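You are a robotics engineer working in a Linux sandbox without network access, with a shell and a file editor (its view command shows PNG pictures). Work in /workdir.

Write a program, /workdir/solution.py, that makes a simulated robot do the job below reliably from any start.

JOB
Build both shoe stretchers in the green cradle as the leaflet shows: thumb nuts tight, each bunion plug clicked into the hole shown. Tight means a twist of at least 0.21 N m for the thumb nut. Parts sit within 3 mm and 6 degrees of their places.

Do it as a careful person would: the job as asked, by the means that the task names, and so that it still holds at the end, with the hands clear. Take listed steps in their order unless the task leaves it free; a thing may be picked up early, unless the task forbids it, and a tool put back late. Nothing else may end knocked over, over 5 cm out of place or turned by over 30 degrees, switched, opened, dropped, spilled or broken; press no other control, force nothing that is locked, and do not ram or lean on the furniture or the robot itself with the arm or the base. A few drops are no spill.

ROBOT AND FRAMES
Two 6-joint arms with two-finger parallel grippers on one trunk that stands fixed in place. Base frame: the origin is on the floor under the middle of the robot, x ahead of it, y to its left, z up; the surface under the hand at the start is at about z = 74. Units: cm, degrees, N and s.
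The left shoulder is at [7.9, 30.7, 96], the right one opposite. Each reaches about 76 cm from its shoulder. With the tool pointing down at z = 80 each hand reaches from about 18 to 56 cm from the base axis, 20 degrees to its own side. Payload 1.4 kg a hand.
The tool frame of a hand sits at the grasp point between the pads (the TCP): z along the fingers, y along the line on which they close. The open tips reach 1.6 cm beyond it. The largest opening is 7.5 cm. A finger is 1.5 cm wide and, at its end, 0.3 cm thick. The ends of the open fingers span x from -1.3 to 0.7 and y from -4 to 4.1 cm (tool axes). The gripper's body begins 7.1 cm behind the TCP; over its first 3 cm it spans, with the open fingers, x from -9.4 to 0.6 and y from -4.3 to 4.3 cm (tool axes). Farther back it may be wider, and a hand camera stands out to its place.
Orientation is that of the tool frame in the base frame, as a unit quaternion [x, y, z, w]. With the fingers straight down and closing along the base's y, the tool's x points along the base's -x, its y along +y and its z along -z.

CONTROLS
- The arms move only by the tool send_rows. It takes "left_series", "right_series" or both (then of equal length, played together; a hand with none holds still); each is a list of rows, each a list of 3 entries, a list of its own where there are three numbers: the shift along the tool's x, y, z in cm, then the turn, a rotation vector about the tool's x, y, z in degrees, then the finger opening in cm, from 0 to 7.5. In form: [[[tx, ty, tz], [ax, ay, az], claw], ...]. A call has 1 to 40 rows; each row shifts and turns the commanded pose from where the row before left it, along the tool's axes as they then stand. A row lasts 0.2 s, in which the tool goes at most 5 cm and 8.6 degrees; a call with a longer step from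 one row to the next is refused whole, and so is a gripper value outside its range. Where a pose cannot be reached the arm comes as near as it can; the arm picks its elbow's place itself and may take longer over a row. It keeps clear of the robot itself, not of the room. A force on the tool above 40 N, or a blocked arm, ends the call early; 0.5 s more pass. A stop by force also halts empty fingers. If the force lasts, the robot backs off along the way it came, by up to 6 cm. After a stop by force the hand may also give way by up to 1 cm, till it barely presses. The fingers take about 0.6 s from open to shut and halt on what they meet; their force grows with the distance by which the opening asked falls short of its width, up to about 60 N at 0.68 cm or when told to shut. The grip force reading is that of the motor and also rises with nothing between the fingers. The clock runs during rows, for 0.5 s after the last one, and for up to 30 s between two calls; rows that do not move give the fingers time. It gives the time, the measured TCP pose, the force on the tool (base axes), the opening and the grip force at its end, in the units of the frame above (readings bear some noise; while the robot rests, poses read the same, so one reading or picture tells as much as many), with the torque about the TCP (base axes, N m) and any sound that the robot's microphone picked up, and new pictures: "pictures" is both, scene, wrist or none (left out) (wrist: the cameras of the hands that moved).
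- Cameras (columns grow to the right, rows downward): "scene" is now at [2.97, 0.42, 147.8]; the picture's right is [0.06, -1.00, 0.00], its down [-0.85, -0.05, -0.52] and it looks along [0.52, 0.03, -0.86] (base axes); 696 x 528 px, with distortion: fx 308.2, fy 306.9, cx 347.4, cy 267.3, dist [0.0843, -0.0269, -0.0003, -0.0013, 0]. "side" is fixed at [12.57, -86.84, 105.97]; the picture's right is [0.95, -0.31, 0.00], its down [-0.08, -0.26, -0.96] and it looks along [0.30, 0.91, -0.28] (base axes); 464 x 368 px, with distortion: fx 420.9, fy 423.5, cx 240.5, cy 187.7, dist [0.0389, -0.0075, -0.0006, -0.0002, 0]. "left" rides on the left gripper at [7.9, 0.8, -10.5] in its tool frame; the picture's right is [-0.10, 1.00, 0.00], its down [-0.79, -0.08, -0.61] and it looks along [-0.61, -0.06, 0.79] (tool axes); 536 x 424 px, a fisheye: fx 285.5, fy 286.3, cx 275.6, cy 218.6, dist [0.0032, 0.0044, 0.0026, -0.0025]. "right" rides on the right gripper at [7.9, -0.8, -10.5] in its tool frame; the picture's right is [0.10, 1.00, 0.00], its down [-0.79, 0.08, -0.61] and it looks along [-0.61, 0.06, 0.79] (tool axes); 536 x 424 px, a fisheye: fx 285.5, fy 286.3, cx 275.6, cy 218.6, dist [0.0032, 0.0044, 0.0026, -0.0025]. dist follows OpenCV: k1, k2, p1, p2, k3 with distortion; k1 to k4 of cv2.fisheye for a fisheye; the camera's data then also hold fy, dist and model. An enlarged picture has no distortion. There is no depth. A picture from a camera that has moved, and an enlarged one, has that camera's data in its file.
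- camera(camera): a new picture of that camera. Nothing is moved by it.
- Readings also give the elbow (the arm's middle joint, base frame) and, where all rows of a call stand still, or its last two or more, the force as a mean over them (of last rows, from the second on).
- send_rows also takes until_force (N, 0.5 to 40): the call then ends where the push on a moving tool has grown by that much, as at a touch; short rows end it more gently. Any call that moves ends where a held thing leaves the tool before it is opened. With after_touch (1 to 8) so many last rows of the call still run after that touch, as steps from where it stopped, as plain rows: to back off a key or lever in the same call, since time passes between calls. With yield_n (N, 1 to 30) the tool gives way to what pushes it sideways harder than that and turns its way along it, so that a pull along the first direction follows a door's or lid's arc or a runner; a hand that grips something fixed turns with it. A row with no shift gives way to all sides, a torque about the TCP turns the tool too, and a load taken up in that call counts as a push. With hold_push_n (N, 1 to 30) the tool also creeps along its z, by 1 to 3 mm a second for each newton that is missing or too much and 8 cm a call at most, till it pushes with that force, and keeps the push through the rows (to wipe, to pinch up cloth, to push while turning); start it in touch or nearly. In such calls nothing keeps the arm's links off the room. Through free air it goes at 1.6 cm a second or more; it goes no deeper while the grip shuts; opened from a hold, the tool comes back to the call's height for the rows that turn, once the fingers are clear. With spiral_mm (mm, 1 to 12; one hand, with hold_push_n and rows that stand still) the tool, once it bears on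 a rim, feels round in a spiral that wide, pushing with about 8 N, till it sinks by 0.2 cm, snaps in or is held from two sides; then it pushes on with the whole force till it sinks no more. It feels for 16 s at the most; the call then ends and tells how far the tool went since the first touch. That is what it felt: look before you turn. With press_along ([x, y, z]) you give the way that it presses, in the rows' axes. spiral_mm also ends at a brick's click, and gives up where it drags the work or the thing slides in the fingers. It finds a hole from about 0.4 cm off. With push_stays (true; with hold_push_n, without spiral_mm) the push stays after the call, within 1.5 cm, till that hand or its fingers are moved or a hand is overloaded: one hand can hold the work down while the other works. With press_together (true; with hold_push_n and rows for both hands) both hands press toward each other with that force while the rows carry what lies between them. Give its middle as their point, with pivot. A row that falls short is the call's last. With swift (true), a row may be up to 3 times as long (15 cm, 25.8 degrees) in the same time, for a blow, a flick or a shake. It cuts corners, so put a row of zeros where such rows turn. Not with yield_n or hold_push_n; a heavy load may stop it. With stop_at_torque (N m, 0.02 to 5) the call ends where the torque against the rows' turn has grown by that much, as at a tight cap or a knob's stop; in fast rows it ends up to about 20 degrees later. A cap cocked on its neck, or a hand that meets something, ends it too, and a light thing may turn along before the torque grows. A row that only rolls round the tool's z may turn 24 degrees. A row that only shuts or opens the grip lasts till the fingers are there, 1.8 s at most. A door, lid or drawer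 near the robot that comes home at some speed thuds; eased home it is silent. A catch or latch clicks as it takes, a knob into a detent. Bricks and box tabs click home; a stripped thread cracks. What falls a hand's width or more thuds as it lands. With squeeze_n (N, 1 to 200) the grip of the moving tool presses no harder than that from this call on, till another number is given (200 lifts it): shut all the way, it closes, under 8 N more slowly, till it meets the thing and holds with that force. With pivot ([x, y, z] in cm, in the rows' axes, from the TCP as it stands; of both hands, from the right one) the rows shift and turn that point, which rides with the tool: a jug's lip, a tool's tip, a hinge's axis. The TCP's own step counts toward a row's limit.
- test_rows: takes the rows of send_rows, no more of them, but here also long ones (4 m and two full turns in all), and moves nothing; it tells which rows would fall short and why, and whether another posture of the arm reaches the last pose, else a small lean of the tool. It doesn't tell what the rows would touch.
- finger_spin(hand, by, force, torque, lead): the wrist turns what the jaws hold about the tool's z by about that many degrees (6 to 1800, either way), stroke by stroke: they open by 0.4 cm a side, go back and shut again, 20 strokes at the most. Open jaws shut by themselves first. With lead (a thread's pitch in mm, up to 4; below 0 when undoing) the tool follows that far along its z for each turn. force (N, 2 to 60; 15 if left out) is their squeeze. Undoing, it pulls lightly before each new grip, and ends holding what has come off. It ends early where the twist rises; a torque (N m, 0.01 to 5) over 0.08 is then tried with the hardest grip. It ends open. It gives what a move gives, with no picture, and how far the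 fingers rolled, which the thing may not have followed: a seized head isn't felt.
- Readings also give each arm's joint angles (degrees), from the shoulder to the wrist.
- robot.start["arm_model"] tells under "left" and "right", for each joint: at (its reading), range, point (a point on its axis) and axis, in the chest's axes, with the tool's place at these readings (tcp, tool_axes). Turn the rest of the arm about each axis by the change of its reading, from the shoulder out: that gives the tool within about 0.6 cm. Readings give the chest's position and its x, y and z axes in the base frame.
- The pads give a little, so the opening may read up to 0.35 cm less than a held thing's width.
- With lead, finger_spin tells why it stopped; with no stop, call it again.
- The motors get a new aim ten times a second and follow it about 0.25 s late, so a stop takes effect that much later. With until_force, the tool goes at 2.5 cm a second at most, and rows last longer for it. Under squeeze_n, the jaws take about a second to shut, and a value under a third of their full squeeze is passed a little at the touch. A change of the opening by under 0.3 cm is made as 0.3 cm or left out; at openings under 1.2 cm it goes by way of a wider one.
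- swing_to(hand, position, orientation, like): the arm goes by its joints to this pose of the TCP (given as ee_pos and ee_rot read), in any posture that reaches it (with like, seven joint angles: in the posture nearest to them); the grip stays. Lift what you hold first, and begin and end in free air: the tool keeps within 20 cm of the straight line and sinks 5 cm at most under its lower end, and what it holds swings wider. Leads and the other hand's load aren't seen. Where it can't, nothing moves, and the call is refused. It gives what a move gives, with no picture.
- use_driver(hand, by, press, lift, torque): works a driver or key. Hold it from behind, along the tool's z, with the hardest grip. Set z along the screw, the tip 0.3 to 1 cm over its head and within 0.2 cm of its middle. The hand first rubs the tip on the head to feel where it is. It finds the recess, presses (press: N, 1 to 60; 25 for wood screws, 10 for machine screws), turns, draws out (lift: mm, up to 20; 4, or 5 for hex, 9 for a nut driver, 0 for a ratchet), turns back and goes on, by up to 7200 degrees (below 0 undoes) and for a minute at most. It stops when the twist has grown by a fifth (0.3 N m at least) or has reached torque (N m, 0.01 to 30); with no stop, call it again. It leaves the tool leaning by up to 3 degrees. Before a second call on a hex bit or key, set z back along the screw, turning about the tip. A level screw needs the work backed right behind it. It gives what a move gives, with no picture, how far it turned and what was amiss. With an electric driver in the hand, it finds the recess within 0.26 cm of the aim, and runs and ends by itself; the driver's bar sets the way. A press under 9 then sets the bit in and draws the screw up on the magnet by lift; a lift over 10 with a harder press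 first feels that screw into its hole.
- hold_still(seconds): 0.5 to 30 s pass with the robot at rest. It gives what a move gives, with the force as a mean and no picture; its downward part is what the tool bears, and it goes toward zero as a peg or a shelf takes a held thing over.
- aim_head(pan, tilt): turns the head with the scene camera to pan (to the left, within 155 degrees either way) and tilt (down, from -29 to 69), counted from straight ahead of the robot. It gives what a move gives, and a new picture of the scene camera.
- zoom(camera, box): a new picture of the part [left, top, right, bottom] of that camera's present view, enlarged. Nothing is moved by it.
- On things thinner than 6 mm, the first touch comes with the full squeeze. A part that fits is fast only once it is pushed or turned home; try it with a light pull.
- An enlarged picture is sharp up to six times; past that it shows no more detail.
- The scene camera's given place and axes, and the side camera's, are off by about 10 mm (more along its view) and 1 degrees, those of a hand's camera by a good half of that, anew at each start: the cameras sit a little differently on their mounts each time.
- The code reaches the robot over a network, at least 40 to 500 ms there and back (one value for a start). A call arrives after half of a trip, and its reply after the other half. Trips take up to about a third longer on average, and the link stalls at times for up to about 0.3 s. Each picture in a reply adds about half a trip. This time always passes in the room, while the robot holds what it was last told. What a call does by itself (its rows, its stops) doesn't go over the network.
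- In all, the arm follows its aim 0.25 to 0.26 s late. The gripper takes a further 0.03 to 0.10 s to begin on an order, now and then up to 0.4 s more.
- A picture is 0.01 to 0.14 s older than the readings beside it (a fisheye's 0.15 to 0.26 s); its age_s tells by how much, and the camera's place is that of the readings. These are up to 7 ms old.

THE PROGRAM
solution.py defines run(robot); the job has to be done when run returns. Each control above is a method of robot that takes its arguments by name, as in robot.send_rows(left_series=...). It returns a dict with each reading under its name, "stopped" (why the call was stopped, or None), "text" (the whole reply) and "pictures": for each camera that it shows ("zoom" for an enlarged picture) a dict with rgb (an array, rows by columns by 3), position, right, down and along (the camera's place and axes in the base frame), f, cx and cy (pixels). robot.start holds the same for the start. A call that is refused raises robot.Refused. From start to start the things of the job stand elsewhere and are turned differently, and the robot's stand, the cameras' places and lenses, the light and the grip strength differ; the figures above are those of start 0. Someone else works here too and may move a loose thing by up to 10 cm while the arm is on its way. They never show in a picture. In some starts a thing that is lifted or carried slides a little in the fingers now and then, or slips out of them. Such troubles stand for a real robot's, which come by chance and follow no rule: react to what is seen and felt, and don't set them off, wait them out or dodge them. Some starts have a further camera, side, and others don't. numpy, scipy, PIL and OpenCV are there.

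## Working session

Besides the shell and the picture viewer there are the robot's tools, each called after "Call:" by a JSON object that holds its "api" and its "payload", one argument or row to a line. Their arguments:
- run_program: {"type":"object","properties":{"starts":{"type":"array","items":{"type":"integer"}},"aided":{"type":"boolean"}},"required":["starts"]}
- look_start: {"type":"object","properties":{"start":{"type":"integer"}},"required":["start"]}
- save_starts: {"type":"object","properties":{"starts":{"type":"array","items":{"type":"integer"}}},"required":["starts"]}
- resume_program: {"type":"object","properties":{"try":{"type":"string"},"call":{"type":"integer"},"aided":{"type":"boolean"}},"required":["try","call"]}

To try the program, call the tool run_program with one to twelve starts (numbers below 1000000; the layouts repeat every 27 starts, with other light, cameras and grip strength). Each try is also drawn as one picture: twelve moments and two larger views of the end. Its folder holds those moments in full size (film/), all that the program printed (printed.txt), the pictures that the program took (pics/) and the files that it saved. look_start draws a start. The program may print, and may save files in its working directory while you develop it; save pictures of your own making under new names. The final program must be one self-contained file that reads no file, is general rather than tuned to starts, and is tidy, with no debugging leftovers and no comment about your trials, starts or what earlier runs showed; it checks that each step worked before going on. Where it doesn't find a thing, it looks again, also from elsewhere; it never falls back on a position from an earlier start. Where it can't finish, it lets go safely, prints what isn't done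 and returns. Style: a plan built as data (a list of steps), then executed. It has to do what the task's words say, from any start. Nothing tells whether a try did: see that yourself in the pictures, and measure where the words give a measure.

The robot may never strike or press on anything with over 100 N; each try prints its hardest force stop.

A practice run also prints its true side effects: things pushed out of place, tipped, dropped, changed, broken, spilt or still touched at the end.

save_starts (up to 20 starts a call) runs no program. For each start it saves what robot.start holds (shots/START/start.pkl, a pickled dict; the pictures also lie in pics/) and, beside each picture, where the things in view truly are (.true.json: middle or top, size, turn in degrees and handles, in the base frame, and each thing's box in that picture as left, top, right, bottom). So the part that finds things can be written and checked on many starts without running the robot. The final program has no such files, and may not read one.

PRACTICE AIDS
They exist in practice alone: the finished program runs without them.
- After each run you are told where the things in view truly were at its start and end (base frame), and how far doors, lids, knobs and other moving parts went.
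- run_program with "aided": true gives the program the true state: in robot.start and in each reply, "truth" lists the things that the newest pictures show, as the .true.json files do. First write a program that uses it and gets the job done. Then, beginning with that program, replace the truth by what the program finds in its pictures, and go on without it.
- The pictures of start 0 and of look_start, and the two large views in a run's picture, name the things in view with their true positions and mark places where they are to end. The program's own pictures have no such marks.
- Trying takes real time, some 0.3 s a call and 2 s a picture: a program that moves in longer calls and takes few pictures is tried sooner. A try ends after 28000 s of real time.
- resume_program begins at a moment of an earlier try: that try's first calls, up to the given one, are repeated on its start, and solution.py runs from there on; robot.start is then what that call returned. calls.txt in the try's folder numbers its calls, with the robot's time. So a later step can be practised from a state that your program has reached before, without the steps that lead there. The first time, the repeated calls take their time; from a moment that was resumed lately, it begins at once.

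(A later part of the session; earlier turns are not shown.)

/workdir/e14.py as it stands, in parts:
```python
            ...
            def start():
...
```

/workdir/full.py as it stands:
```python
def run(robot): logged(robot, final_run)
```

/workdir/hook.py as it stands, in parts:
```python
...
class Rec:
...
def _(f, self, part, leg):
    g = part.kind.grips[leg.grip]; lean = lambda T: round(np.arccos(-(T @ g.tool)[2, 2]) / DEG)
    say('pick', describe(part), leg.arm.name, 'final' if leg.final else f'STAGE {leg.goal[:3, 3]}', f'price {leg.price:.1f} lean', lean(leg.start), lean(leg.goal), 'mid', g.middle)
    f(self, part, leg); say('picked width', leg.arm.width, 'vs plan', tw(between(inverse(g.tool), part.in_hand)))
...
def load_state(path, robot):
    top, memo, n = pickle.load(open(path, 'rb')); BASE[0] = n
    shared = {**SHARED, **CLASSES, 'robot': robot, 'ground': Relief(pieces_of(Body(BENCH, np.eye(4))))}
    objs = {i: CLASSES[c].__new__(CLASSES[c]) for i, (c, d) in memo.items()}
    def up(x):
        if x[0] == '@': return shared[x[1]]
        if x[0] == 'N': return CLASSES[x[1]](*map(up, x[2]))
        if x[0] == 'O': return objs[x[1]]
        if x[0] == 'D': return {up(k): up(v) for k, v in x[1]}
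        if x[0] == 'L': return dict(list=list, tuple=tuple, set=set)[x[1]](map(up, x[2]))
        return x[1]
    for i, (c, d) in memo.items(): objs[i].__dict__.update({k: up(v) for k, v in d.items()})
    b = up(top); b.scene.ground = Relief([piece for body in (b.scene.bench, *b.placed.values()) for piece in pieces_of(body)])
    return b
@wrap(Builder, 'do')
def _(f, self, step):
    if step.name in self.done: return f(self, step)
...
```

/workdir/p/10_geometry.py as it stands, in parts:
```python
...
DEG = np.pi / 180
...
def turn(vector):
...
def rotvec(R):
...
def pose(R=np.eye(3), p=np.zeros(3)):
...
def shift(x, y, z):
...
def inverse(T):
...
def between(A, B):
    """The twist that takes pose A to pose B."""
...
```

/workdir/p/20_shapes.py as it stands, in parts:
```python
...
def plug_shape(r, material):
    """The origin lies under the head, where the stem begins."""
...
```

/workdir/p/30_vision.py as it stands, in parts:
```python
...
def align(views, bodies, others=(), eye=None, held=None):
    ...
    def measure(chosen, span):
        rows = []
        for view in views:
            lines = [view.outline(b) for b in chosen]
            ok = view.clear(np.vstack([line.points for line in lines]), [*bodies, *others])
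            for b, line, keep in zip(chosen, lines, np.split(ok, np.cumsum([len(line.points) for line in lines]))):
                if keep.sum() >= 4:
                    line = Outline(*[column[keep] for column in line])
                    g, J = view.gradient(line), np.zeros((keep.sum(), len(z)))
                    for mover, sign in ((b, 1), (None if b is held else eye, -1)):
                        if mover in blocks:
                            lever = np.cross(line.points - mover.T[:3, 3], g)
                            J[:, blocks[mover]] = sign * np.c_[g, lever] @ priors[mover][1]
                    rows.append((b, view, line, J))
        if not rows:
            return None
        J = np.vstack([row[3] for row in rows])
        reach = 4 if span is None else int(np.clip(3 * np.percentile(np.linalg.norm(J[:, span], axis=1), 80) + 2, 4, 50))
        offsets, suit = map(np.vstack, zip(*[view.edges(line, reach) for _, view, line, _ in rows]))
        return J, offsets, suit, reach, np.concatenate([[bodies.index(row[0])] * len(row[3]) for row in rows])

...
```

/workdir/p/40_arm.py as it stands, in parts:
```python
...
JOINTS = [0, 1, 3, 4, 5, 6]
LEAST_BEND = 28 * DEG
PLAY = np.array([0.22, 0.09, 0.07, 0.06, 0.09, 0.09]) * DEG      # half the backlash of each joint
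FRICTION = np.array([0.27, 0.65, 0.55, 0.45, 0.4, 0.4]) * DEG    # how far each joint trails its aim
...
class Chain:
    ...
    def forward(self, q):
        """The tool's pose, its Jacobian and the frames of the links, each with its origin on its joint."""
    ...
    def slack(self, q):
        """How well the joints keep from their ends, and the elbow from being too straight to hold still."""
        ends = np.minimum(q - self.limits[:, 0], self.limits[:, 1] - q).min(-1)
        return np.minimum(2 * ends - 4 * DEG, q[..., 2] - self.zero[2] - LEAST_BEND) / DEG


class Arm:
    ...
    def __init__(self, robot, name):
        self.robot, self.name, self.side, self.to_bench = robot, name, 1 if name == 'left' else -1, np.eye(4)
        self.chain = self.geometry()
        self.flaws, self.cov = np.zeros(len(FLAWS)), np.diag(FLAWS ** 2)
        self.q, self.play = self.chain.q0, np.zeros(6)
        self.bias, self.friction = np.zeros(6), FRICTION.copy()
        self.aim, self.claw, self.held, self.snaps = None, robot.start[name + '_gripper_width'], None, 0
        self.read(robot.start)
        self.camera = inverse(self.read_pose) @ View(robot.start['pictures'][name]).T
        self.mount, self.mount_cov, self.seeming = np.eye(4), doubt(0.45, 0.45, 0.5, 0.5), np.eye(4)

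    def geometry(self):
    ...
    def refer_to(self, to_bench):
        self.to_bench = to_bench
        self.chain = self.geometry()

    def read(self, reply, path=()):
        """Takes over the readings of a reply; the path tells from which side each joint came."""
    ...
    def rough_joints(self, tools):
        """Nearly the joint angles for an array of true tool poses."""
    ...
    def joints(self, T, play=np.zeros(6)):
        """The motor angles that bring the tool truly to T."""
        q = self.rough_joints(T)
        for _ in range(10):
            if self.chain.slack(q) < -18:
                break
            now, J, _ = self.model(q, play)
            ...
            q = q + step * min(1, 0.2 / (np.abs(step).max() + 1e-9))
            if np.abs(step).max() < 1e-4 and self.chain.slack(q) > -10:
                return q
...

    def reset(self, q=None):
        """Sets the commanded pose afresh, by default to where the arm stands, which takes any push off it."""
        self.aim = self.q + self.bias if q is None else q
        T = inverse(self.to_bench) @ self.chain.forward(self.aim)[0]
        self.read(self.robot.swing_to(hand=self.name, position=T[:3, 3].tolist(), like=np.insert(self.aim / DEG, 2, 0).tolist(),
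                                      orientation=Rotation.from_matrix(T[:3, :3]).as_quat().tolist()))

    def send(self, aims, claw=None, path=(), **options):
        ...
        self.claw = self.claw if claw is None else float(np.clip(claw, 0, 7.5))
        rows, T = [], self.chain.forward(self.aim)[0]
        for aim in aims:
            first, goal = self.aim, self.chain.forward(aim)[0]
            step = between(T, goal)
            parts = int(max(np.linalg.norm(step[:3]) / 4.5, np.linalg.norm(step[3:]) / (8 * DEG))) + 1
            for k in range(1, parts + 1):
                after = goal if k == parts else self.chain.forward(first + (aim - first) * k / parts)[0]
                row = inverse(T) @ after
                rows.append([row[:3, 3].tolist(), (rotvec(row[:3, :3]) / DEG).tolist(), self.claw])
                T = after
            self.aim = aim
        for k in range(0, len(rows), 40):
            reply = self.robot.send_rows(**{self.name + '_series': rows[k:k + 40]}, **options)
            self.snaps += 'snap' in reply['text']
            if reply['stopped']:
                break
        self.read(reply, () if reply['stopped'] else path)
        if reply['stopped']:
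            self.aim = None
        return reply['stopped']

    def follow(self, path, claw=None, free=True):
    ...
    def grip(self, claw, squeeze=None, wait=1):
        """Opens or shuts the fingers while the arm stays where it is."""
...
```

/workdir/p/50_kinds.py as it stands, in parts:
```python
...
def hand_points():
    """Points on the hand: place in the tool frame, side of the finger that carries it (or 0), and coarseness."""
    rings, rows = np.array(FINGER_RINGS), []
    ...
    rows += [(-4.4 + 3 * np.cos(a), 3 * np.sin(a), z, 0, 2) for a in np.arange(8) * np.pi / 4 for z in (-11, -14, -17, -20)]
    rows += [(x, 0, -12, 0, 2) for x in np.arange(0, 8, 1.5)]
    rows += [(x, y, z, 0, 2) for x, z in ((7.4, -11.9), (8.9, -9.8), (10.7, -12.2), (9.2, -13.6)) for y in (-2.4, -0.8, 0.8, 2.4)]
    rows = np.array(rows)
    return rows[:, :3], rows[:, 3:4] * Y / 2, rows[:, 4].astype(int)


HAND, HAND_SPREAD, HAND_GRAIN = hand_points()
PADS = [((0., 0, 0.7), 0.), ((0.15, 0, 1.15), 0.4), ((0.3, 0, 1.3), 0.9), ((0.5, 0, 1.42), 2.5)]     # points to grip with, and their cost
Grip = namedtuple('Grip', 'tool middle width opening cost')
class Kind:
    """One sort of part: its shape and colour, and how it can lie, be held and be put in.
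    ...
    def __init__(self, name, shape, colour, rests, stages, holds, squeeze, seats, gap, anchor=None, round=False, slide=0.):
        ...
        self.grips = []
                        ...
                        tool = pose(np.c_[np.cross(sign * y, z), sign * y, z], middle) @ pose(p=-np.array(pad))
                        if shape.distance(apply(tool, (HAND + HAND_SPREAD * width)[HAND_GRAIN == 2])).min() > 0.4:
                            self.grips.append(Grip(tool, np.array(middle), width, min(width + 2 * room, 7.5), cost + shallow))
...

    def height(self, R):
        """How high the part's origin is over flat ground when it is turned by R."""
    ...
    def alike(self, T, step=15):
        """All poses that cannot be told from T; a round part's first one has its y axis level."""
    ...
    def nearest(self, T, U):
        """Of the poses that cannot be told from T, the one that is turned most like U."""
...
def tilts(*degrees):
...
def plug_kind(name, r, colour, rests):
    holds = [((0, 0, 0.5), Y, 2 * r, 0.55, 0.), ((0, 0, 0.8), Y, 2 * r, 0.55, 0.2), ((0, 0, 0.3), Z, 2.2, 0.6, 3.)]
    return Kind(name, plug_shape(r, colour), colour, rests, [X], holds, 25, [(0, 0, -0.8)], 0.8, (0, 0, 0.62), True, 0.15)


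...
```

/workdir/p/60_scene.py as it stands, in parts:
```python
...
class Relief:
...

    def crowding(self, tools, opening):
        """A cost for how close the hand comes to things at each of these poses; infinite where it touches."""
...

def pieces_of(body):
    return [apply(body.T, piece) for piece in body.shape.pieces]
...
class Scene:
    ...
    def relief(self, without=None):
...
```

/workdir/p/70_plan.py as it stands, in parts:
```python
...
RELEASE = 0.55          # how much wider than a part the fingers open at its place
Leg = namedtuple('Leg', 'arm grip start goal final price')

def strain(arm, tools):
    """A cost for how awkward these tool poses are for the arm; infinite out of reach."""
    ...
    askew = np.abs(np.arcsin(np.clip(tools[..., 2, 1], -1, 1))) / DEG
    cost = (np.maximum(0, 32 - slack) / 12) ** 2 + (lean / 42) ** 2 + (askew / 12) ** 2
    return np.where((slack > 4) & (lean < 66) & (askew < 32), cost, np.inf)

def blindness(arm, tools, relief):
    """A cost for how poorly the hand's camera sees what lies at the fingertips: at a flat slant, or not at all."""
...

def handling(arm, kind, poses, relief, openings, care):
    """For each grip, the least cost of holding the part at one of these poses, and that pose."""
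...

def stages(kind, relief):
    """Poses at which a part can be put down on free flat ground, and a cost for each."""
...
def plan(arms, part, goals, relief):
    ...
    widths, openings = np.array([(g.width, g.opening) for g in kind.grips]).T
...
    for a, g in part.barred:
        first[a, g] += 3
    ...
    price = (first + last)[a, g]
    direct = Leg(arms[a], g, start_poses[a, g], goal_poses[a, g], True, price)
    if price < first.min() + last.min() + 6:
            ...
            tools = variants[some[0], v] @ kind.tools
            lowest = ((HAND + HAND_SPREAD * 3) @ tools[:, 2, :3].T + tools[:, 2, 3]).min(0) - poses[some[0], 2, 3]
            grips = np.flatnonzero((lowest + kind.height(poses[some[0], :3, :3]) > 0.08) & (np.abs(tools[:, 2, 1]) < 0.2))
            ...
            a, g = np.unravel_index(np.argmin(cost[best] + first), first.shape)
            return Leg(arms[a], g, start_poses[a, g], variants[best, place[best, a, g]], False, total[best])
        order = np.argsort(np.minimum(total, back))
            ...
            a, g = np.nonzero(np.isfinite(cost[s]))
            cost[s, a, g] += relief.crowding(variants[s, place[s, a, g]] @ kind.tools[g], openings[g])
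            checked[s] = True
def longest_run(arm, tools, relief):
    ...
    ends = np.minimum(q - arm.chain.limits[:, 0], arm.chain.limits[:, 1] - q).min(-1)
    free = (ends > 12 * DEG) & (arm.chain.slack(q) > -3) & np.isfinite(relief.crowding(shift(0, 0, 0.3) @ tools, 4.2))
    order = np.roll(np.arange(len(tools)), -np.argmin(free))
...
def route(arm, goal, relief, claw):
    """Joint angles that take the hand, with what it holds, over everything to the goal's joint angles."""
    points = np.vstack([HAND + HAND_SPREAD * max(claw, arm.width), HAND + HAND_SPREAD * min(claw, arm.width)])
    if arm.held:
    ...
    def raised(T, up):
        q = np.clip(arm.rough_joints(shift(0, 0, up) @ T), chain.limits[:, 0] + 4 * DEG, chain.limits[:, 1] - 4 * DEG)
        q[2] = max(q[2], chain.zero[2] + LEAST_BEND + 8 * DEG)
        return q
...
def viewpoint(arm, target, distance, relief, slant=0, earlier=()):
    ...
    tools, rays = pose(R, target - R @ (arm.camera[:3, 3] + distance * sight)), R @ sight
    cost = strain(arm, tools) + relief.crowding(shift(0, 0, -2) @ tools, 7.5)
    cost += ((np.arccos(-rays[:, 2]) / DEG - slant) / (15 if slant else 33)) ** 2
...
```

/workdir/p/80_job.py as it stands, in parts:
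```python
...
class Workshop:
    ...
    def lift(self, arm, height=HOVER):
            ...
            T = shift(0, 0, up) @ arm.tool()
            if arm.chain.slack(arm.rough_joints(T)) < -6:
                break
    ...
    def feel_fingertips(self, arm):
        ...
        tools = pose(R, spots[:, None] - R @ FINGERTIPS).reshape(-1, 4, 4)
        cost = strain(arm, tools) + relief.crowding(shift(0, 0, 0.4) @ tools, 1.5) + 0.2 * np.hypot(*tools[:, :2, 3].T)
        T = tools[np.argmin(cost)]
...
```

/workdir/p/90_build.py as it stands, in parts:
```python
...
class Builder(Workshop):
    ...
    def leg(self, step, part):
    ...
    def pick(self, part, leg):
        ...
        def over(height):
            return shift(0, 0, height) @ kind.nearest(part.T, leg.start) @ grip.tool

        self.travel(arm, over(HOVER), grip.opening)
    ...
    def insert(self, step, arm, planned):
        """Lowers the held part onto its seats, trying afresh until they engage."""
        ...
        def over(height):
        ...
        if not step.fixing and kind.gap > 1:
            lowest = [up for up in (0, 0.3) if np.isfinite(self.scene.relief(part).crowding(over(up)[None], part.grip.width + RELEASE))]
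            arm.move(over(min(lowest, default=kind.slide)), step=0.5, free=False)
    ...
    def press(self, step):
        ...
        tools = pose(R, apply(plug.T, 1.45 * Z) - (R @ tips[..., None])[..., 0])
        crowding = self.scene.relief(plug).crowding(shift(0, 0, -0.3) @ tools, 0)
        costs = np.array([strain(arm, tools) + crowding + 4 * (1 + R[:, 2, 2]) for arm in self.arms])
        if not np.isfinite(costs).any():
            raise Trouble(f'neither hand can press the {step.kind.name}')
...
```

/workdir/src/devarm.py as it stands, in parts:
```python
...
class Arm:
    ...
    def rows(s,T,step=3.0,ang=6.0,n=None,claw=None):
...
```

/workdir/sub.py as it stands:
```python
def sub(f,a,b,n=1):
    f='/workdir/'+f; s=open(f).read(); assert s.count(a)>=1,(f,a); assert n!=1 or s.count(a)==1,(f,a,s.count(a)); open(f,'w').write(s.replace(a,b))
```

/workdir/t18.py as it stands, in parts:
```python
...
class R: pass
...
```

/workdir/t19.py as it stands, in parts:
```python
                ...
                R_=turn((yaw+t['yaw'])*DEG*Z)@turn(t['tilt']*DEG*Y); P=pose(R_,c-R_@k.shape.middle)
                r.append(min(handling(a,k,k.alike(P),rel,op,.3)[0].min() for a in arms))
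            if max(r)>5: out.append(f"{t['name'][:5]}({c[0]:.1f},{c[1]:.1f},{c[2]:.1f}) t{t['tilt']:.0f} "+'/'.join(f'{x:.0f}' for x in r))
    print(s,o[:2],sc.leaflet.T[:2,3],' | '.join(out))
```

```bash
cd /workdir && cat > /tmp/ed.py <<'EOF'
import sys,re; sys.path.insert(0,'/workdir')
from sub import sub
f='p/40_arm.py'
sub(f,'LEAST_BEND = 28 * DEG\n','')
sub(f,'''        """How well the joints keep from their ends, and the elbow from being too straight to hold still."""
        ends = np.minimum(q - self.limits[:, 0], self.limits[:, 1] - q).min(-1)
        return np.minimum(2 * ends - 4 * DEG, q[..., 2] - self.zero[2] - LEAST_BEND) / DEG
''','''        """How well, in degrees, the joints keep from their ends and the elbow from being straight."""
        ends = np.minimum(q - self.limits[:, 0], self.limits[:, 1] - q).min(-1) / DEG
        return np.min([2 * ends + 24, 8 * ends - 14, (q[..., 2] - self.zero[2]) / DEG], 0)
''')
sub(f,"if self.chain.slack(q) < -18:","if self.chain.slack(q) < -20:")
sub(f,"self.chain.slack(q) > -10:","self.chain.slack(q) > 0:")
sub(f,'''        self.to_bench = to_bench
        self.chain = self.geometry()
''','''        self.to_bench, self.aim = to_bench, None
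        self.chain = self.geometry()
''')
sub(f,'''        self.aim, self.claw, self.held, self.snaps = None, robot.start[name + '_gripper_width'], None, 0
''','''        self.aim = self.commanded = self.held = None
        self.claw, self.snaps = robot.start[name + '_gripper_width'], 0
''')
sub(f,'''    def reset(self, q=None):
        """Sets the commanded pose afresh, by default to where the arm stands, which takes any push off it."""
        self.aim = self.q + self.bias if q is None else q
        T = inverse(self.to_bench) @ self.chain.forward(self.aim)[0]
''','''    def reset(self):
        """Sets the commanded pose afresh to where the arm stands, which takes any push off it."""
        self.aim = self.q + self.bias
        self.commanded = self.chain.forward(self.aim)[0]
        T = inverse(self.to_bench) @ self.commanded
''')
sub(f,'''        rows, T = [], self.chain.forward(self.aim)[0]
        for aim in aims:
            first, goal = self.aim, self.chain.forward(aim)[0]
            step = between(T, goal)
''','''        rows = []
        for aim in aims:
            first, goal = self.aim, self.chain.forward(aim)[0]
            step = between(self.commanded, goal)
''')
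sub(f,'''                row = inverse(T) @ after
                rows.append([row[:3, 3].tolist(), (rotvec(row[:3, :3]) / DEG).tolist(), self.claw])
                T = after
            self.aim = aim
        for k in range(0, len(rows), 40):
            reply = self.robot.send_rows(**{self.name + '_series': rows[k:k + 40]}, **options)
            self.snaps += 'snap' in reply['text']
            if reply['stopped']:
                break
        self.read(reply, () if reply['stopped'] else path)
        if reply['stopped']:
            self.aim = None
        return reply['stopped']
''','''                row = inverse(self.commanded) @ after
                slide, twist = np.round([row[:3, 3], rotvec(row[:3, :3]) / DEG], 2)     # as finely as the robot takes them
                rows.append([slide.tolist(), twist.tolist(), self.claw])
                self.commanded = self.commanded @ pose(turn(twist * DEG), slide)
            self.aim = aim
        self.aim = None
        for k in range(0, len(rows), 40):
            reply = self.robot.send_rows(**{self.name + '_series': rows[k:k + 40]}, **options)
            self.snaps += 'snap' in reply['text']
            if reply['stopped']:
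                self.read(reply)
                return reply['stopped']
        self.aim = aims[-1]
        self.read(reply, path)
''')
f='p/50_kinds.py'
sub(f,'''    """Points on the hand: place in the tool frame, side of the finger that carries it (or 0), and coarseness."""''',
'''    """Points on the left hand: place in the tool frame, side of the finger that carries it (or 0), and coarseness."""''')
s=open('/workdir/'+f).read()
a=s.index("    rows += [(x, 0, -12, 0, 2)"); b=s.index("    rows = np.array(rows)")
s=s[:a]+'''    rows += [(x, 0.08 * x, -11.7, 0, 2) for x in np.arange(0, 8, 1.)]
    rows += [(x, y, z, 0, 2) for x, z in ((7.2, -11.3), (8.85, -10.), (10.2, -11.75), (8.5, -13.)) for y in (-0.2, 0.9, 2.)]
'''+s[b:]
open('/workdir/'+f,'w').write(s)
sub(f,'''HAND, HAND_SPREAD, HAND_GRAIN = hand_points()
''','''def hand(opening, side=1):
    """The points of the left or the right hand in its tool frame, for any array of openings."""
    mirror = np.stack(np.broadcast_arrays(1, side, 1), -1)[..., None, :]
    return (HAND + HAND_SPREAD * np.asarray(opening)[..., None, None]) * mirror


HAND, HAND_SPREAD, HAND_GRAIN = hand_points()
''')
sub(f,"(HAND + HAND_SPREAD * width)[HAND_GRAIN == 2])","hand(width)[HAND_GRAIN == 2])")
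sub(f,'''((0, 0, 0.3), Z, 2.2, 0.6, 3.)]
    return Kind(name, plug_shape(r, colour), colour, rests, [X], holds''','''((0, 0, 0.3), Z, 2.2, 0.6, 3.),
             ((0, 0, -0.55), Y, 0.52, r + 0.1, 9.)]
    return Kind(name, plug_shape(r, colour), colour, rests, tilts(90, 120), holds''')
f='p/60_scene.py'
s=open('/workdir/'+f).read()
a=s.index("    def crowding("); b=s.index("def pieces_of")
s=s[:a]+'''    def crowding(self, tools, opening, side):
        """A cost for how close a hand comes to things at each of these poses; infinite where it touches."""
        points = hand(opening, side).astype(np.float32) @ np.swapaxes(tools[:, :3, :3], 1, 2).astype(np.float32)
        points += tools[:, None, :3, 3]
        layer, above = np.array([3, 4, 6])[HAND_GRAIN], np.array([0.08, 0.3, 0.5])[HAND_GRAIN]
        cost, near = np.zeros(len(tools)), np.arange(len(tools))
        for less, price in enumerate((0.7, 3.2, 9, np.inf)):
            close = (points[..., 2] < self.height(points, layer - less) + above * (2.2 - 0.6 * less)).any(1)
            points, near = points[close], near[close]
            cost[near] = price
        return cost


'''+s[b:]
open('/workdir/'+f,'w').write(s)
f='p/70_plan.py'
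sub(f,"Leg = namedtuple('Leg', 'arm grip start goal final price')","Leg = namedtuple('Leg', 'arm grip start aside goal final price')")
sub(f,'''    cost = (np.maximum(0, 32 - slack) / 12) ** 2 + (lean / 42) ** 2 + (askew / 12) ** 2
    return np.where((slack > 4) & (lean < 66)''','''    cost = (np.maximum(0, 60 - slack) / 12) ** 2 + (lean / 42) ** 2 + (askew / 12) ** 2
    return np.where((slack > 12) & (lean < 66)''')
s=open('/workdir/'+f).read()
a=s.index("def handling("); b=s.index("def stages(")
s=s[:a]+'''def handling(arm, kind, poses, relief, openings, care, asides=((0., 0.),)):
    """For each grip, the least cost of holding the part at one of these poses, that pose, and how far aside to aim.

    Where a finger has no room, the hand may aim aside at a price: the part then gives way as the fingers shut.
    """
    tools = poses[:, None] @ kind.tools
    base = strain(arm, tools) + [g.cost for g in kind.grips]
    some = np.isfinite(base)
    base[some] += care * blindness(arm, tools[some], relief)
    cost, aim, openings = np.full(base.shape, np.inf), np.zeros(base.shape), np.broadcast_to(openings, base.shape)
    for aside, price in asides:
        some, new = base + price < np.minimum(cost, cost.min() + 25), np.full(base.shape, np.inf)
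        new[some] = base[some] + price + relief.crowding(tools[some] @ shift(0, aside, 0), openings[some], arm.side)
        aim, cost = np.where(new < cost, aside, aim), np.minimum(new, cost)
    best = cost.argmin(0)
    return cost.min(0), poses[best], aim[best, np.arange(len(best))]


'''+s[b:]
open('/workdir/'+f,'w').write(s)
sub(f,'''    first, start_poses = map(np.array, zip(*[handling(arm, kind, kind.alike(part.T), relief, openings, 0.3) for arm in arms]))
    last, goal_poses = map(np.array, zip(*[handling(arm, kind, goals, relief, widths + RELEASE, 1.) for arm in arms]))
''','''    asides = ASIDES if kind.round else ASIDES[:3]
    first, starts, aims = map(np.array, zip(*[handling(arm, kind, kind.alike(part.T), relief, openings, 0.3, asides) for arm in arms]))
    last, ends, _ = map(np.array, zip(*[handling(arm, kind, goals, relief, widths + RELEASE, 1.) for arm in arms]))
''')
sub(f,"direct = Leg(arms[a], g, start_poses[a, g], goal_poses[a, g], True, price)","direct = Leg(arms[a], g, starts[a, g], aims[a, g], ends[a, g], True, price)")
sub(f,"return Leg(arms[a], g, start_poses[a, g], variants","return Leg(arms[a], g, starts[a, g], aims[a, g], variants")
sub(f,"Leg = namedtuple","ASIDES = ((0., 0.), (0.4, 2.), (-0.4, 2.), (0.85, 7.), (-0.85, 7.))\nLeg = namedtuple")
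sub(f,"((HAND + HAND_SPREAD * 3) @ tools","(hand(3) @ tools")
sub(f,"@ kind.tools[g], openings[g])","@ kind.tools[g], openings[g], 1 - 2 * a)")
sub(f,"(arm.chain.slack(q) > -3) & np.isfinite(relief.crowding(shift(0, 0, 0.3) @ tools, 4.2))","(arm.chain.slack(q) > 25) & (relief.crowding(shift(0, 0, 0.3) @ tools, 4.2, arm.side) < 5)")
sub(f,"points = np.vstack([HAND + HAND_SPREAD * max(claw, arm.width), HAND + HAND_SPREAD * min(claw, arm.width)])","points = np.vstack(hand([claw, arm.width], arm.side))")
sub(f,"chain.zero[2] + LEAST_BEND + 8 * DEG","chain.zero[2] + 36 * DEG")
sub(f,"@ tools, 7.5)","@ tools, 7.5, arm.side)")
f='p/80_job.py'
sub(f,"@ tools, 1.5) +","@ tools, 1.5, arm.side) +")
sub(f,"arm.rough_joints(T)) < -6:","arm.rough_joints(T)) < 8:")
f='p/90_build.py'
sub(f,"lowest = [up for up in (0, 0.3) if np.isfinite(self.scene.relief(part).crowding(over(up)[None], part.grip.width + RELEASE))]","relief = self.scene.relief(part)\n            lowest = [up for up in (0, 0.3) if relief.crowding(over(up)[None], part.grip.width + RELEASE, arm.side) < 5]")
sub(f,'''        crowding = self.scene.relief(plug).crowding(shift(0, 0, -0.3) @ tools, 0)
        costs = np.array([strain(arm, tools) + crowding + 4 * (1 + R[:, 2, 2]) for arm in self.arms])
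''','''        relief, pressed = self.scene.relief(plug), shift(0, 0, -0.3) @ tools
        costs = np.array([strain(arm, tools) + relief.crowding(pressed, 0, arm.side) + 4 * (1 + R[:, 2, 2]) for arm in self.arms])
''')
sub(f,"kind.nearest(part.T, leg.start) @ grip.tool\n","kind.nearest(part.T, leg.start) @ grip.tool @ shift(0, leg.aside, 0)\n")
sub('hook.py',"'mid', g.middle)","'mid', g.middle, 'aside', leg.aside)")
sub('hook.py','''    b = up(top);''','''    b = up(top)
    for arm in b.arms:
        if not hasattr(arm, 'commanded'): arm.aim = None; arm.bias[:] = 0
    pass;''')
sub('t19.py',"handling(a,k,k.alike(P),rel,op,.3)","handling(a,k,k.alike(P),rel,op,.3,ASIDES)")
sub('t19.py',"max(r)>5","max(r)>8")
EOF
python3 /tmp/ed.py && ./mk full.py && time python3 t19.py; python3 t18.py
```

```text
0 [50.5  4.5] [23.04  3.41] small(20.1,23.0,0.2) t154 12/17/9/18
1 [50.5  9.5] [23.71  6.76] small(10.4,43.2,0.8) t90 16/19/12/15
2 [50.5 14.5] [22.17 -4.65] 
3 [40.5  9.5] [20.98 -0.82] 
4 [50.5 19.5] [23.17  1.48] thumb(19.0,-28.0,0.1) t12 8/9/9/19
5 [45.5 14.5] [22.32  3.44] small(12.4,40.8,0.8) t90 6/12/13/12
6 [50.5 19.5] [24.38  6.64] 
7 [50.5 24.5] [22.94  5.43] thumb(18.8,-37.0,0.4) t53 inf/15/inf/10 | small(16.9,33.1,0.8) t90 8/10/6/10 | small(17.2,-19.4,0.8) t90 9/5/9/6
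8 [45.5 19.5] [23.55 -4.17] small(-4.7,38.0,0.8) t90 6/9/12/13 | small(14.0,40.4,0.8) t90 6/9/5/10
9 [40.5 19.5] [24.1  5. ] 
10 [50.5  4.5] [25.49 -9.26] small(10.4,43.6,0.8) t90 8/9/5/7
11 [50.5 14.5] [25.21 -0.51] small(-0.9,-43.1,0.8) t90 11/13/5/8 | small(17.2,-22.1,0.8) t90 5/8/5/8
12 [55.5 14.5] [23.9  -8.42] small(4.6,-45.0,-0.1) t90 10/9/10/5
13 [50.5 19.5] [24.26 -8.33] thumb(18.8,24.9,0.4) t55 inf/5/inf/5 | small(15.4,-45.3,-0.1) t90 8/16/5/15
14 [45.5 19.5] [22.05 -0.41] small(10.4,43.5,0.8) t90 8/8/8/9 | small(25.5,-27.4,-0.1) t90 26/14/28/16
15 [40.5  4.5] [23.85  2.17] 
16 [55.5 19.5] [22.25  3.73] small(18.8,-30.4,0.2) t180 30/30/30/30
0 [50.5  4.5] 14.2/9.6/10.1/inf/5.2/6.4  inf/inf/inf/inf/7.5/7.2  5.3/2.1/2.2/inf/5.2/6.3  3.1/2.9/2.8/inf/5.2/6.3  inf/inf/inf/inf/11.3/12.5  inf/inf/inf/inf/11.3/14.0  13.5/8.5/5.8/inf/5.2/6.4
1 [50.5  9.5] 10.6/9.8/12.2/inf/5.2/6.3  inf/inf/inf/inf/9.2/8.8  5.5/2.2/1.5/5.7/5.2/6.3  4.7/3.4/4.1/inf/5.1/6.3  inf/inf/inf/inf/11.3/12.4  inf/inf/inf/inf/11.2/14.0  inf/11.1/3.1/inf/5.1/6.3
2 [50.5 14.5] 16.3/16.5/inf/inf/5.3/6.9  inf/inf/inf/inf/9.3/10.4  5.4/2.1/1.8/4.1/5.3/6.4  6.2/6.5/5.5/inf/5.2/6.4  inf/inf/inf/inf/11.4/12.5  inf/inf/inf/inf/11.7/14.1  inf/11.1/2.8/14.2/5.2/6.4
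3 [40.5  9.5] 4.8/2.4/2.0/2.2/5.2/6.4  inf/inf/5.4/15.5/5.7/6.8  4.9/1.5/1.3/0.4/5.2/6.3  1.7/1.5/1.3/1.7/5.2/6.3  inf/inf/inf/5.5/11.3/12.5  inf/inf/inf/18.6/11.3/14.0  inf/12.4/4.2/0.5/5.2/6.4
4 [50.5 19.5] 12.5/8.4/7.3/inf/5.2/6.4  inf/inf/19.5/inf/9.2/10.4  4.9/1.5/1.3/1.9/5.2/6.4  1.8/1.7/1.6/9.7/5.1/6.3  inf/inf/inf/inf/11.3/12.5  inf/inf/inf/inf/12.0/14.1  inf/11.4/3.0/6.2/5.2/6.4
5 [45.5 14.5] 5.2/2.7/2.5/12.0/5.2/6.4  inf/inf/12.6/inf/7.3/7.1  4.9/1.5/1.3/0.4/5.2/6.4  2.2/1.9/1.8/3.8/5.2/6.4  inf/inf/inf/inf/11.3/12.5  inf/inf/inf/inf/11.3/14.1  inf/10.5/2.0/1.2/5.2/6.4
7 [50.5 24.5] 7.8/6.1/7.2/inf/5.3/6.9  inf/inf/inf/inf/9.3/10.4  5.0/1.5/1.3/2.0/5.3/6.4  2.5/2.4/2.3/5.8/5.3/6.4  inf/inf/inf/inf/11.4/12.5  inf/inf/inf/inf/12.1/14.1  inf/12.4/3.8/3.1/5.3/6.4
8 [45.5 19.5] 6.8/4.2/4.1/8.1/5.2/6.4  inf/inf/13.7/inf/9.2/10.0  4.9/1.5/1.3/0.4/5.2/6.4  1.7/1.5/1.3/1.4/5.2/6.3  inf/inf/inf/inf/11.3/12.5  inf/inf/inf/inf/11.6/14.0  inf/10.5/2.0/0.5/5.2/6.4
9 [40.5 19.5] 4.9/2.2/1.8/0.9/5.2/6.4  inf/inf/4.6/2.9/6.3/6.9  4.9/1.5/1.3/0.4/5.2/6.4  1.7/1.5/1.3/0.4/5.2/6.4  inf/inf/inf/2.6/11.3/12.5  inf/inf/inf/12.9/11.3/14.1  inf/10.5/2.0/0.4/5.2/6.4
12 [55.5 14.5] inf/inf/inf/inf/5.3/6.9  inf/inf/inf/inf/9.4/10.4  5.6/2.3/2.7/inf/5.3/6.4  inf/inf/inf/inf/5.3/6.4  inf/inf/inf/inf/11.4/12.5  inf/inf/inf/inf/13.6/14.4  inf/inf/19.4/inf/5.3/6.4
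15 [40.5  4.5] 4.6/2.2/1.9/3.3/5.2/6.4  15.8/11.3/9.6/inf/5.6/6.8  4.9/1.5/1.3/0.4/5.1/6.3  1.7/1.5/1.3/0.8/5.1/6.3  inf/inf/inf/10.5/11.3/12.5  inf/inf/inf/22.6/11.2/14.0  inf/10.5/1.3/1.8/5.1/6.4
16 [55.5 19.5] 20.0/inf/inf/inf/5.2/6.7  inf/inf/inf/inf/9.2/10.4  6.7/3.7/3.4/inf/5.2/6.4  5.4/6.4/7.8/inf/5.2/6.4  inf/inf/inf/inf/11.3/12.5  inf/inf/inf/inf/12.1/14.1  inf/inf/12.8/inf/5.2/6.4
real	3m32.040s
user	3m25.850s
sys	0m5.667s
```

```bash
cd /workdir && wc -l p/*.py && cat p/10_geometry.py p/20_shapes.py
```

```text
   89 p/10_geometry.py
  180 p/20_shapes.py
  219 p/30_vision.py
  315 p/40_arm.py
  110 p/50_kinds.py
  293 p/60_scene.py
  176 p/70_plan.py
  178 p/80_job.py
  364 p/90_build.py
 1924 total
"""Builds the two shoe stretchers of the leaflet in the green cradle.

All poses are 4x4 matrices in the bench frame: its origin lies on the board under the middle of the
cradle, x points away from the robot and z up. Lengths are in cm. A twist is a small shift and
rotation vector, in bench axes, about the origin of the thing that it moves.
"""
from collections import Counter, namedtuple
from functools import partial

import cv2
import numpy as np
from scipy.spatial import ConvexHull
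from scipy.spatial.transform import Rotation

DEG = np.pi / 180
X, Y, Z = np.eye(3)
DOWN = np.diag([-1., 1, -1])        # the tool's axes when it points straight down
RANDOM = np.random.default_rng(0)


class Trouble(Exception):
    """A move or a check did not work out."""


# ---------------------------------------------------------------------------------- geometry

def unit(v):
    return v / (np.linalg.norm(v, axis=-1, keepdims=True) + 1e-12)


def turn(vector):
    return Rotation.from_rotvec(vector).as_matrix()


def rotvec(R):
    return Rotation.from_matrix(R).as_rotvec()


def pose(R=np.eye(3), p=np.zeros(3)):
    R, p = np.asarray(R, float), np.asarray(p, float)
    T = np.zeros(np.broadcast_shapes(R.shape[:-2], p.shape[:-1]) + (4, 4))
    T[..., :3, :3], T[..., :3, 3], T[..., 3, 3] = R, p, 1
    return T


def shift(x, y, z):
    return pose(p=[x, y, z])


def inverse(T):
    R = np.swapaxes(T[..., :3, :3], -1, -2)
    return pose(R, -(R @ T[..., :3, 3:])[..., 0])


def apply(T, points):
    return np.asarray(points, float) @ T[:3, :3].T + T[:3, 3]


def nudge(T, twist):
    return pose(turn(twist[3:]) @ T[:3, :3], T[:3, 3] + twist[:3])


def between(A, B):
    """The twist that takes pose A to pose B."""
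    return np.r_[B[:3, 3] - A[:3, 3], rotvec(B[:3, :3] @ A[:3, :3].T)]


def carry(source, point):
    """The matrix that turns a twist about the point source into the same motion about another point."""
    A = np.eye(6)
    A[:3, 3:] = np.cross(point - source, np.eye(3))
    return A


def upright(direction):
    """The least rotation that makes this direction point straight up."""
    axis = np.cross(direction, Z)
    angle = np.arctan2(np.linalg.norm(axis), direction[2])
    return turn(angle * (unit(axis) if np.linalg.norm(axis) > 1e-6 else X))


def spins(step):
    return turn(np.arange(0, 360, step)[:, None] * DEG * Z)


def doubt(across, up, lean, yaw):
    """The covariance of a pose, from its spreads in cm and degrees."""
    return np.diag(np.r_[across, across, up, lean * DEG, lean * DEG, yaw * DEG] ** 2)


# ---------------------------------------------------------------------------------- shapes

DECK, TABLE, LANE = 1.4, -0.87, 6.2
TOE_HOLES = [(-5.04, 3.6), (-2.44, 3.1), (0.16, 2.68), (1.86, 2.68), (3.56, 2.68)]
HOLE_LINE = 0.48


class Shape:
    """The edges of a thing, to lay over pictures, and its convex pieces, which hide and obstruct."""

    def __init__(self, step=0.06):
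        self.corners, self.edges, self.pieces, self.step = np.zeros((0, 3)), [], [], step

    def loft(self, rings, material, splits=()):
        G = np.array(rings, float)
        count, n, first = len(G), G.shape[1], len(self.corners)
        self.corners = np.vstack([self.corners, G.reshape(-1, 3)])
        H = np.roll(G, -1, 1)
        normals, middles = unit(np.cross(H[1:] - G[:-1], G[1:] - H[:-1])), (G[1:] + G[:-1]) / 2
        normals *= np.sign((normals * (middles - middles.mean(1, keepdims=True))).sum())
        caps = [unit(np.cross(G[i], H[i]).sum(0)) for i in (0, -1)]
        caps = [np.tile(c * np.sign(c @ (G[i].mean(0) - G.mean((0, 1)))), (1, n, 1)) for c, i in zip(caps, (0, -1))]
        faces = np.concatenate([caps[0], normals, caps[1]])
        for i in range(count):
            for j in range(n):
                a = first + i * n
                self.edges.append((a + j, a + (j + 1) % n, faces[i, j], faces[i + 1, j], material, False))
                if i < count - 1:
                    self.edges.append((a + j, a + n + j, normals[i, j - 1], normals[i, j], material, False))
        cuts = [0, *splits, count - 1]
        self.pieces += [G[a:b + 1].reshape(-1, 3) for a, b in zip(cuts, cuts[1:])]
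        return self

    def box(self, x0, x1, y0, y1, z0, z1, material):
        return self.loft([[(x0, y0, z), (x1, y0, z), (x1, y1, z), (x0, y1, z)] for z in (z0, z1)], material)

    def turned(self, at, profile, material, axis=2, n=20):
        angles = np.arange(n) * 2 * np.pi / n
        circle = np.c_[np.cos(angles), np.sin(angles), np.zeros(n)] * 2 / (1 + np.cos(np.pi / n))
        return self.loft([at + np.roll(r * circle + h * Z, (axis + 1) % 3, 1) for r, h in profile], material)

    def patch(self, rim, facing):
        """A dark flat patch on the surface."""
        rim, first = np.array(rim, float), len(self.corners)
        self.corners = np.vstack([self.corners, rim])
        for j in range(len(rim)):
            k = (j + 1) % len(rim)
            self.edges.append((first + j, first + k, facing, unit(rim[j] + rim[k] - 2 * rim.mean(0)), 'hole', True))
        return self

    def hole(self, at, radius, slope=0., up=1.):
        angles = np.arange(16) * np.pi / 8
        rim = at + 1.01 * radius * np.c_[np.cos(angles), np.sin(angles), slope * np.cos(angles)]
        return self.patch(rim, up * unit(np.array([-slope, 0, 1.])))

    def done(self):
        a, b, face1, face2, material, flat = map(np.array, zip(*self.edges))
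        along = self.corners[b] - self.corners[a]
        counts = np.maximum(1, np.round(np.linalg.norm(along, axis=1) / self.step)).astype(int)
        counts[(face1 * face2).sum(1) > 0.99999] = 0
        e = np.repeat(np.arange(len(a)), counts)
        self.tangents = along[e] / counts[e, None]
        order = np.arange(len(e)) - np.repeat(np.cumsum(counts) - counts, counts) + 0.5
        self.points = self.corners[a[e]] + self.tangents * order[:, None]
        self.face1, self.face2, self.material, self.flat = face1[e], face2[e], material[e], flat[e]
        self.sharp = (self.face1 * self.face2).sum(1) < 0.5
        self.outward = np.where(self.flat[:, None], self.face2, self.face1 + self.face2)
        self.middle = (self.corners.min(0) + self.corners.max(0)) / 2
        self.radius = np.linalg.norm(self.corners - self.middle, axis=1).max()
        self.solids = []
        for piece in self.pieces:
            planes = ConvexHull(piece).equations
            planes = planes[np.unique(np.round(planes, 3), axis=0, return_index=True)[1]]
            centre = (piece.max(0) + piece.min(0)) / 2
            self.solids.append((planes, centre, np.linalg.norm(piece - centre, axis=1).max()))
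        return self

    def hides(self, eye, points, grow):
        """Which points have this shape between them and the eye, all in the shape's own frame."""
        hidden, rays = np.zeros(len(points), bool), points - eye
        squares = (rays * rays).sum(1)
        for planes, centre, radius in self.solids:
            nearest = eye + np.clip(rays @ (centre - eye) / squares, 0, 1)[:, None] * rays
            i = np.flatnonzero((((nearest - centre) ** 2).sum(1) < (radius + grow + 0.05) ** 2) & ~hidden)
            if len(i):
                rate = rays[i] @ planes[:, :3].T
                rate[np.abs(rate) < 1e-9] = 1e-9
                t = (grow - planes[:, :3] @ eye - planes[:, 3]) / rate
                hidden[i] = np.where(rate < 0, t, 0).max(1).clip(0) < np.where(rate > 0, t, 1).min(1).clip(None, 1)
        return hidden

    def distance(self, points):
        """A lower bound on the distance of each point from the shape, below zero inside it."""
        return np.min([(points @ planes[:, :3].T + planes[:, 3]).max(-1) for planes, _, _ in self.solids], 0)


def bench_shape():
    s = Shape(0.1).box(-15.4, 15.4, -11.93, 11.93, 0, DECK - 0.03, 'green')
    s.box(-17.86, 17.84, -43.85, 43.85, TABLE + 0.05, 0, 'board')
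    for side in (1, -1):
        y, foot = side * LANE, DECK - 0.03
        for k in (1, -1):
            s.box(5.03, 11., *sorted([y + k * 2.9, y + k * 3.32]), foot, DECK + 0.48, 'rail')
            s.box(-10.81, -6.09, *sorted([y + k * 1.91, y + k * 2.27]), foot, DECK + 0.55, 'rail')
            s.box(*sorted([-8.45 + k * 2., -8.45 + k * 2.36]), y - 1.91, y + 1.91, foot, DECK + 0.55, 'rail')
        s.box(-11.45, 11.45, side * 40.46 - 1.4, side * 40.46 + 1.4, 0, 1.31, 'rack')
        for x in (-9, -3, 3, 9):
            s.hole([x, side * 40.46, 1.31], 0.33)
    return s.done()


def leaflet_shape():
    """The sheet lies in its own xy plane, with x running up from its foot."""
    s = Shape(0.2).box(0, 30.1, -20.6, 20.6, -0.2, 0, 'rail')
    for rim in ([(8.13, -7.07), (8.13, -12.43), (1.13, -12.45), (1.13, -7.05)],
                [(24.97, 16.19), (24.01, 11.73), (18.95, 13.7), (20.11, 18.41)],
                [(9., 11.7), (7.4, 6.2), (1.4, 8.8), (3., 14.4)]):
        s.patch([(x, y, 0) for x, y in rim], Z)
    return s.done()


def spindle_shape():
    s = Shape().box(3.06, 11.95, -2.77, 2.77, 0, 0.6, 'metal').box(2.65, 4.7, -0.62, 0.62, 0, 2.3, 'metal')
    s.box(-10.27, -6.63, -1.75, 1.75, 0, 2.2, 'metal')
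    pins = [(x, k * 2.12, 0.6, top) for x, top in ((6.2, 3.8), (10.5, 3.4)) for k in (1, -1)]
    for x, y, foot, top in pins + [(-9.4, 0, 2.2, 6.4), (-7.3, 0, 2.2, 4.)]:
        s.turned([x, y, 0], [(0.29, foot), (0.29, top - 0.15), (0.2, top)], 'pin')
    s.turned(1.4 * Z, [(0.33, -13.), (0.33, 2.65)], 'rod', axis=0)
    return s.turned(1.4 * Z, [(0.78, -14.98), (1.24, -14.7), (1.24, -13.31), (0.78, -13.02)], 'black', axis=0).done()


def toe_shape(side, wood):
    rings = []
    for x, y, z in [(-6.65, 1.36, 3.6), (-3.65, 1.56, 3.6), (-1.43, 1.77, 2.68), (1.5, 1.77, 2.68),
                    (3.5, 1.6, 2.68), (5., 1.08, 2.68), (6., 0.36, 2.25), (6.65, -0.91, 1.83)]:
        r = 0.5 if x > 6.5 else 0.88
        bend = [(x, y - r + r * np.cos(a), z - r + r * np.sin(a)) for a in np.linspace(0, np.pi / 2, 5)]
        rings.append([(x, -1.8, 0), (x, y, 0), *bend, (x, -1.8, z)])
    s = Shape().loft(np.array(rings) * [1, side, 1], wood, splits=[2])
    for i, (x, z) in enumerate(TOE_HOLES):
        s.hole([x, -HOLE_LINE * side, z], 0.32, slope=-0.414 * (i == 1))
    return s.done()


def heel_shape(wood):
    rings, r = [], 0.52
    for d, z in [(0, 0)] + [(r - r * np.cos(a), 2.8 - r + r * np.sin(a)) for a in np.linspace(0, np.pi / 2, 4)]:
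        back = [(-0.49 - (2.6 - d) * np.cos(a), (2.69 - d) * np.sin(a), z) for a in np.linspace(-90, 90, 17) * DEG]
        rings.append([(3.21, d - 2.7, z), *back, (3.21, 2.7 - d, z)])
    return Shape().loft(rings, wood).hole([0, 0, 2.8], 0.34).hole([2.1, 0, 2.8], 0.34).done()


def nut_shape():
    s = Shape().turned([0, 0, 0], [(1.39, -0.36), (1.39, 0.74), (1.27, 0.9)], 'brass', n=32)
    s.turned([0, 0, 0], [(0.77, -0.9), (0.77, -0.36)], 'brass')
    return s.hole([0, 0, 0.9], 0.32).hole([0, 0, -0.9], 0.32, up=-1.).done()


def plug_shape(r, material):
    """The origin lies under the head, where the stem begins."""
    s = Shape(0.04).turned([0, 0, 0], [(r, 0), (r, 0.84), (0.72 * r, 1.26), (0.2 * r, 1.4)], material, n=28)
    return s.turned([0, 0, 0], [(0.17, -0.8), (0.26, -0.65), (0.26, 0)], material, n=14).done()


FINGERTIPS = np.array([0.2, 0, 1.6])
FINGER_RINGS = [(1.6, -0.22, 0.6, 0.03, 0.23), (1.5, -0.34, 0.7, 0, 0.29), (-1.05, -2.5, 0.7, 0, 0.73),
                (-3.6, -5.3, 0.7, 0.2, 1.78), (-4.8, -8.9, 0.7, 0.3, 2.28), (-5.8, -8.9, 0.7, 0.4, 2.45)]


def finger_shape(side):
    """In the tool's axes, with the pad at y = 0."""
    rings = [[(x0, y0, z), (x1, y0, z), (x1, y1, z), (x0, y1, z)] for z, x0, x1, y0, y1 in FINGER_RINGS]
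    return Shape().loft(np.array(rings) * [1, side, 1], 'finger', splits=[2, 3]).done()


BENCH, LEAFLET = bench_shape(), leaflet_shape()
FINGERS = {side: finger_shape(side) for side in (1, -1)}
PALM = Shape(0.5).box(-9.4, 0.8, -5.2, 5.2, -10., -5.8, 'finger').done()
```

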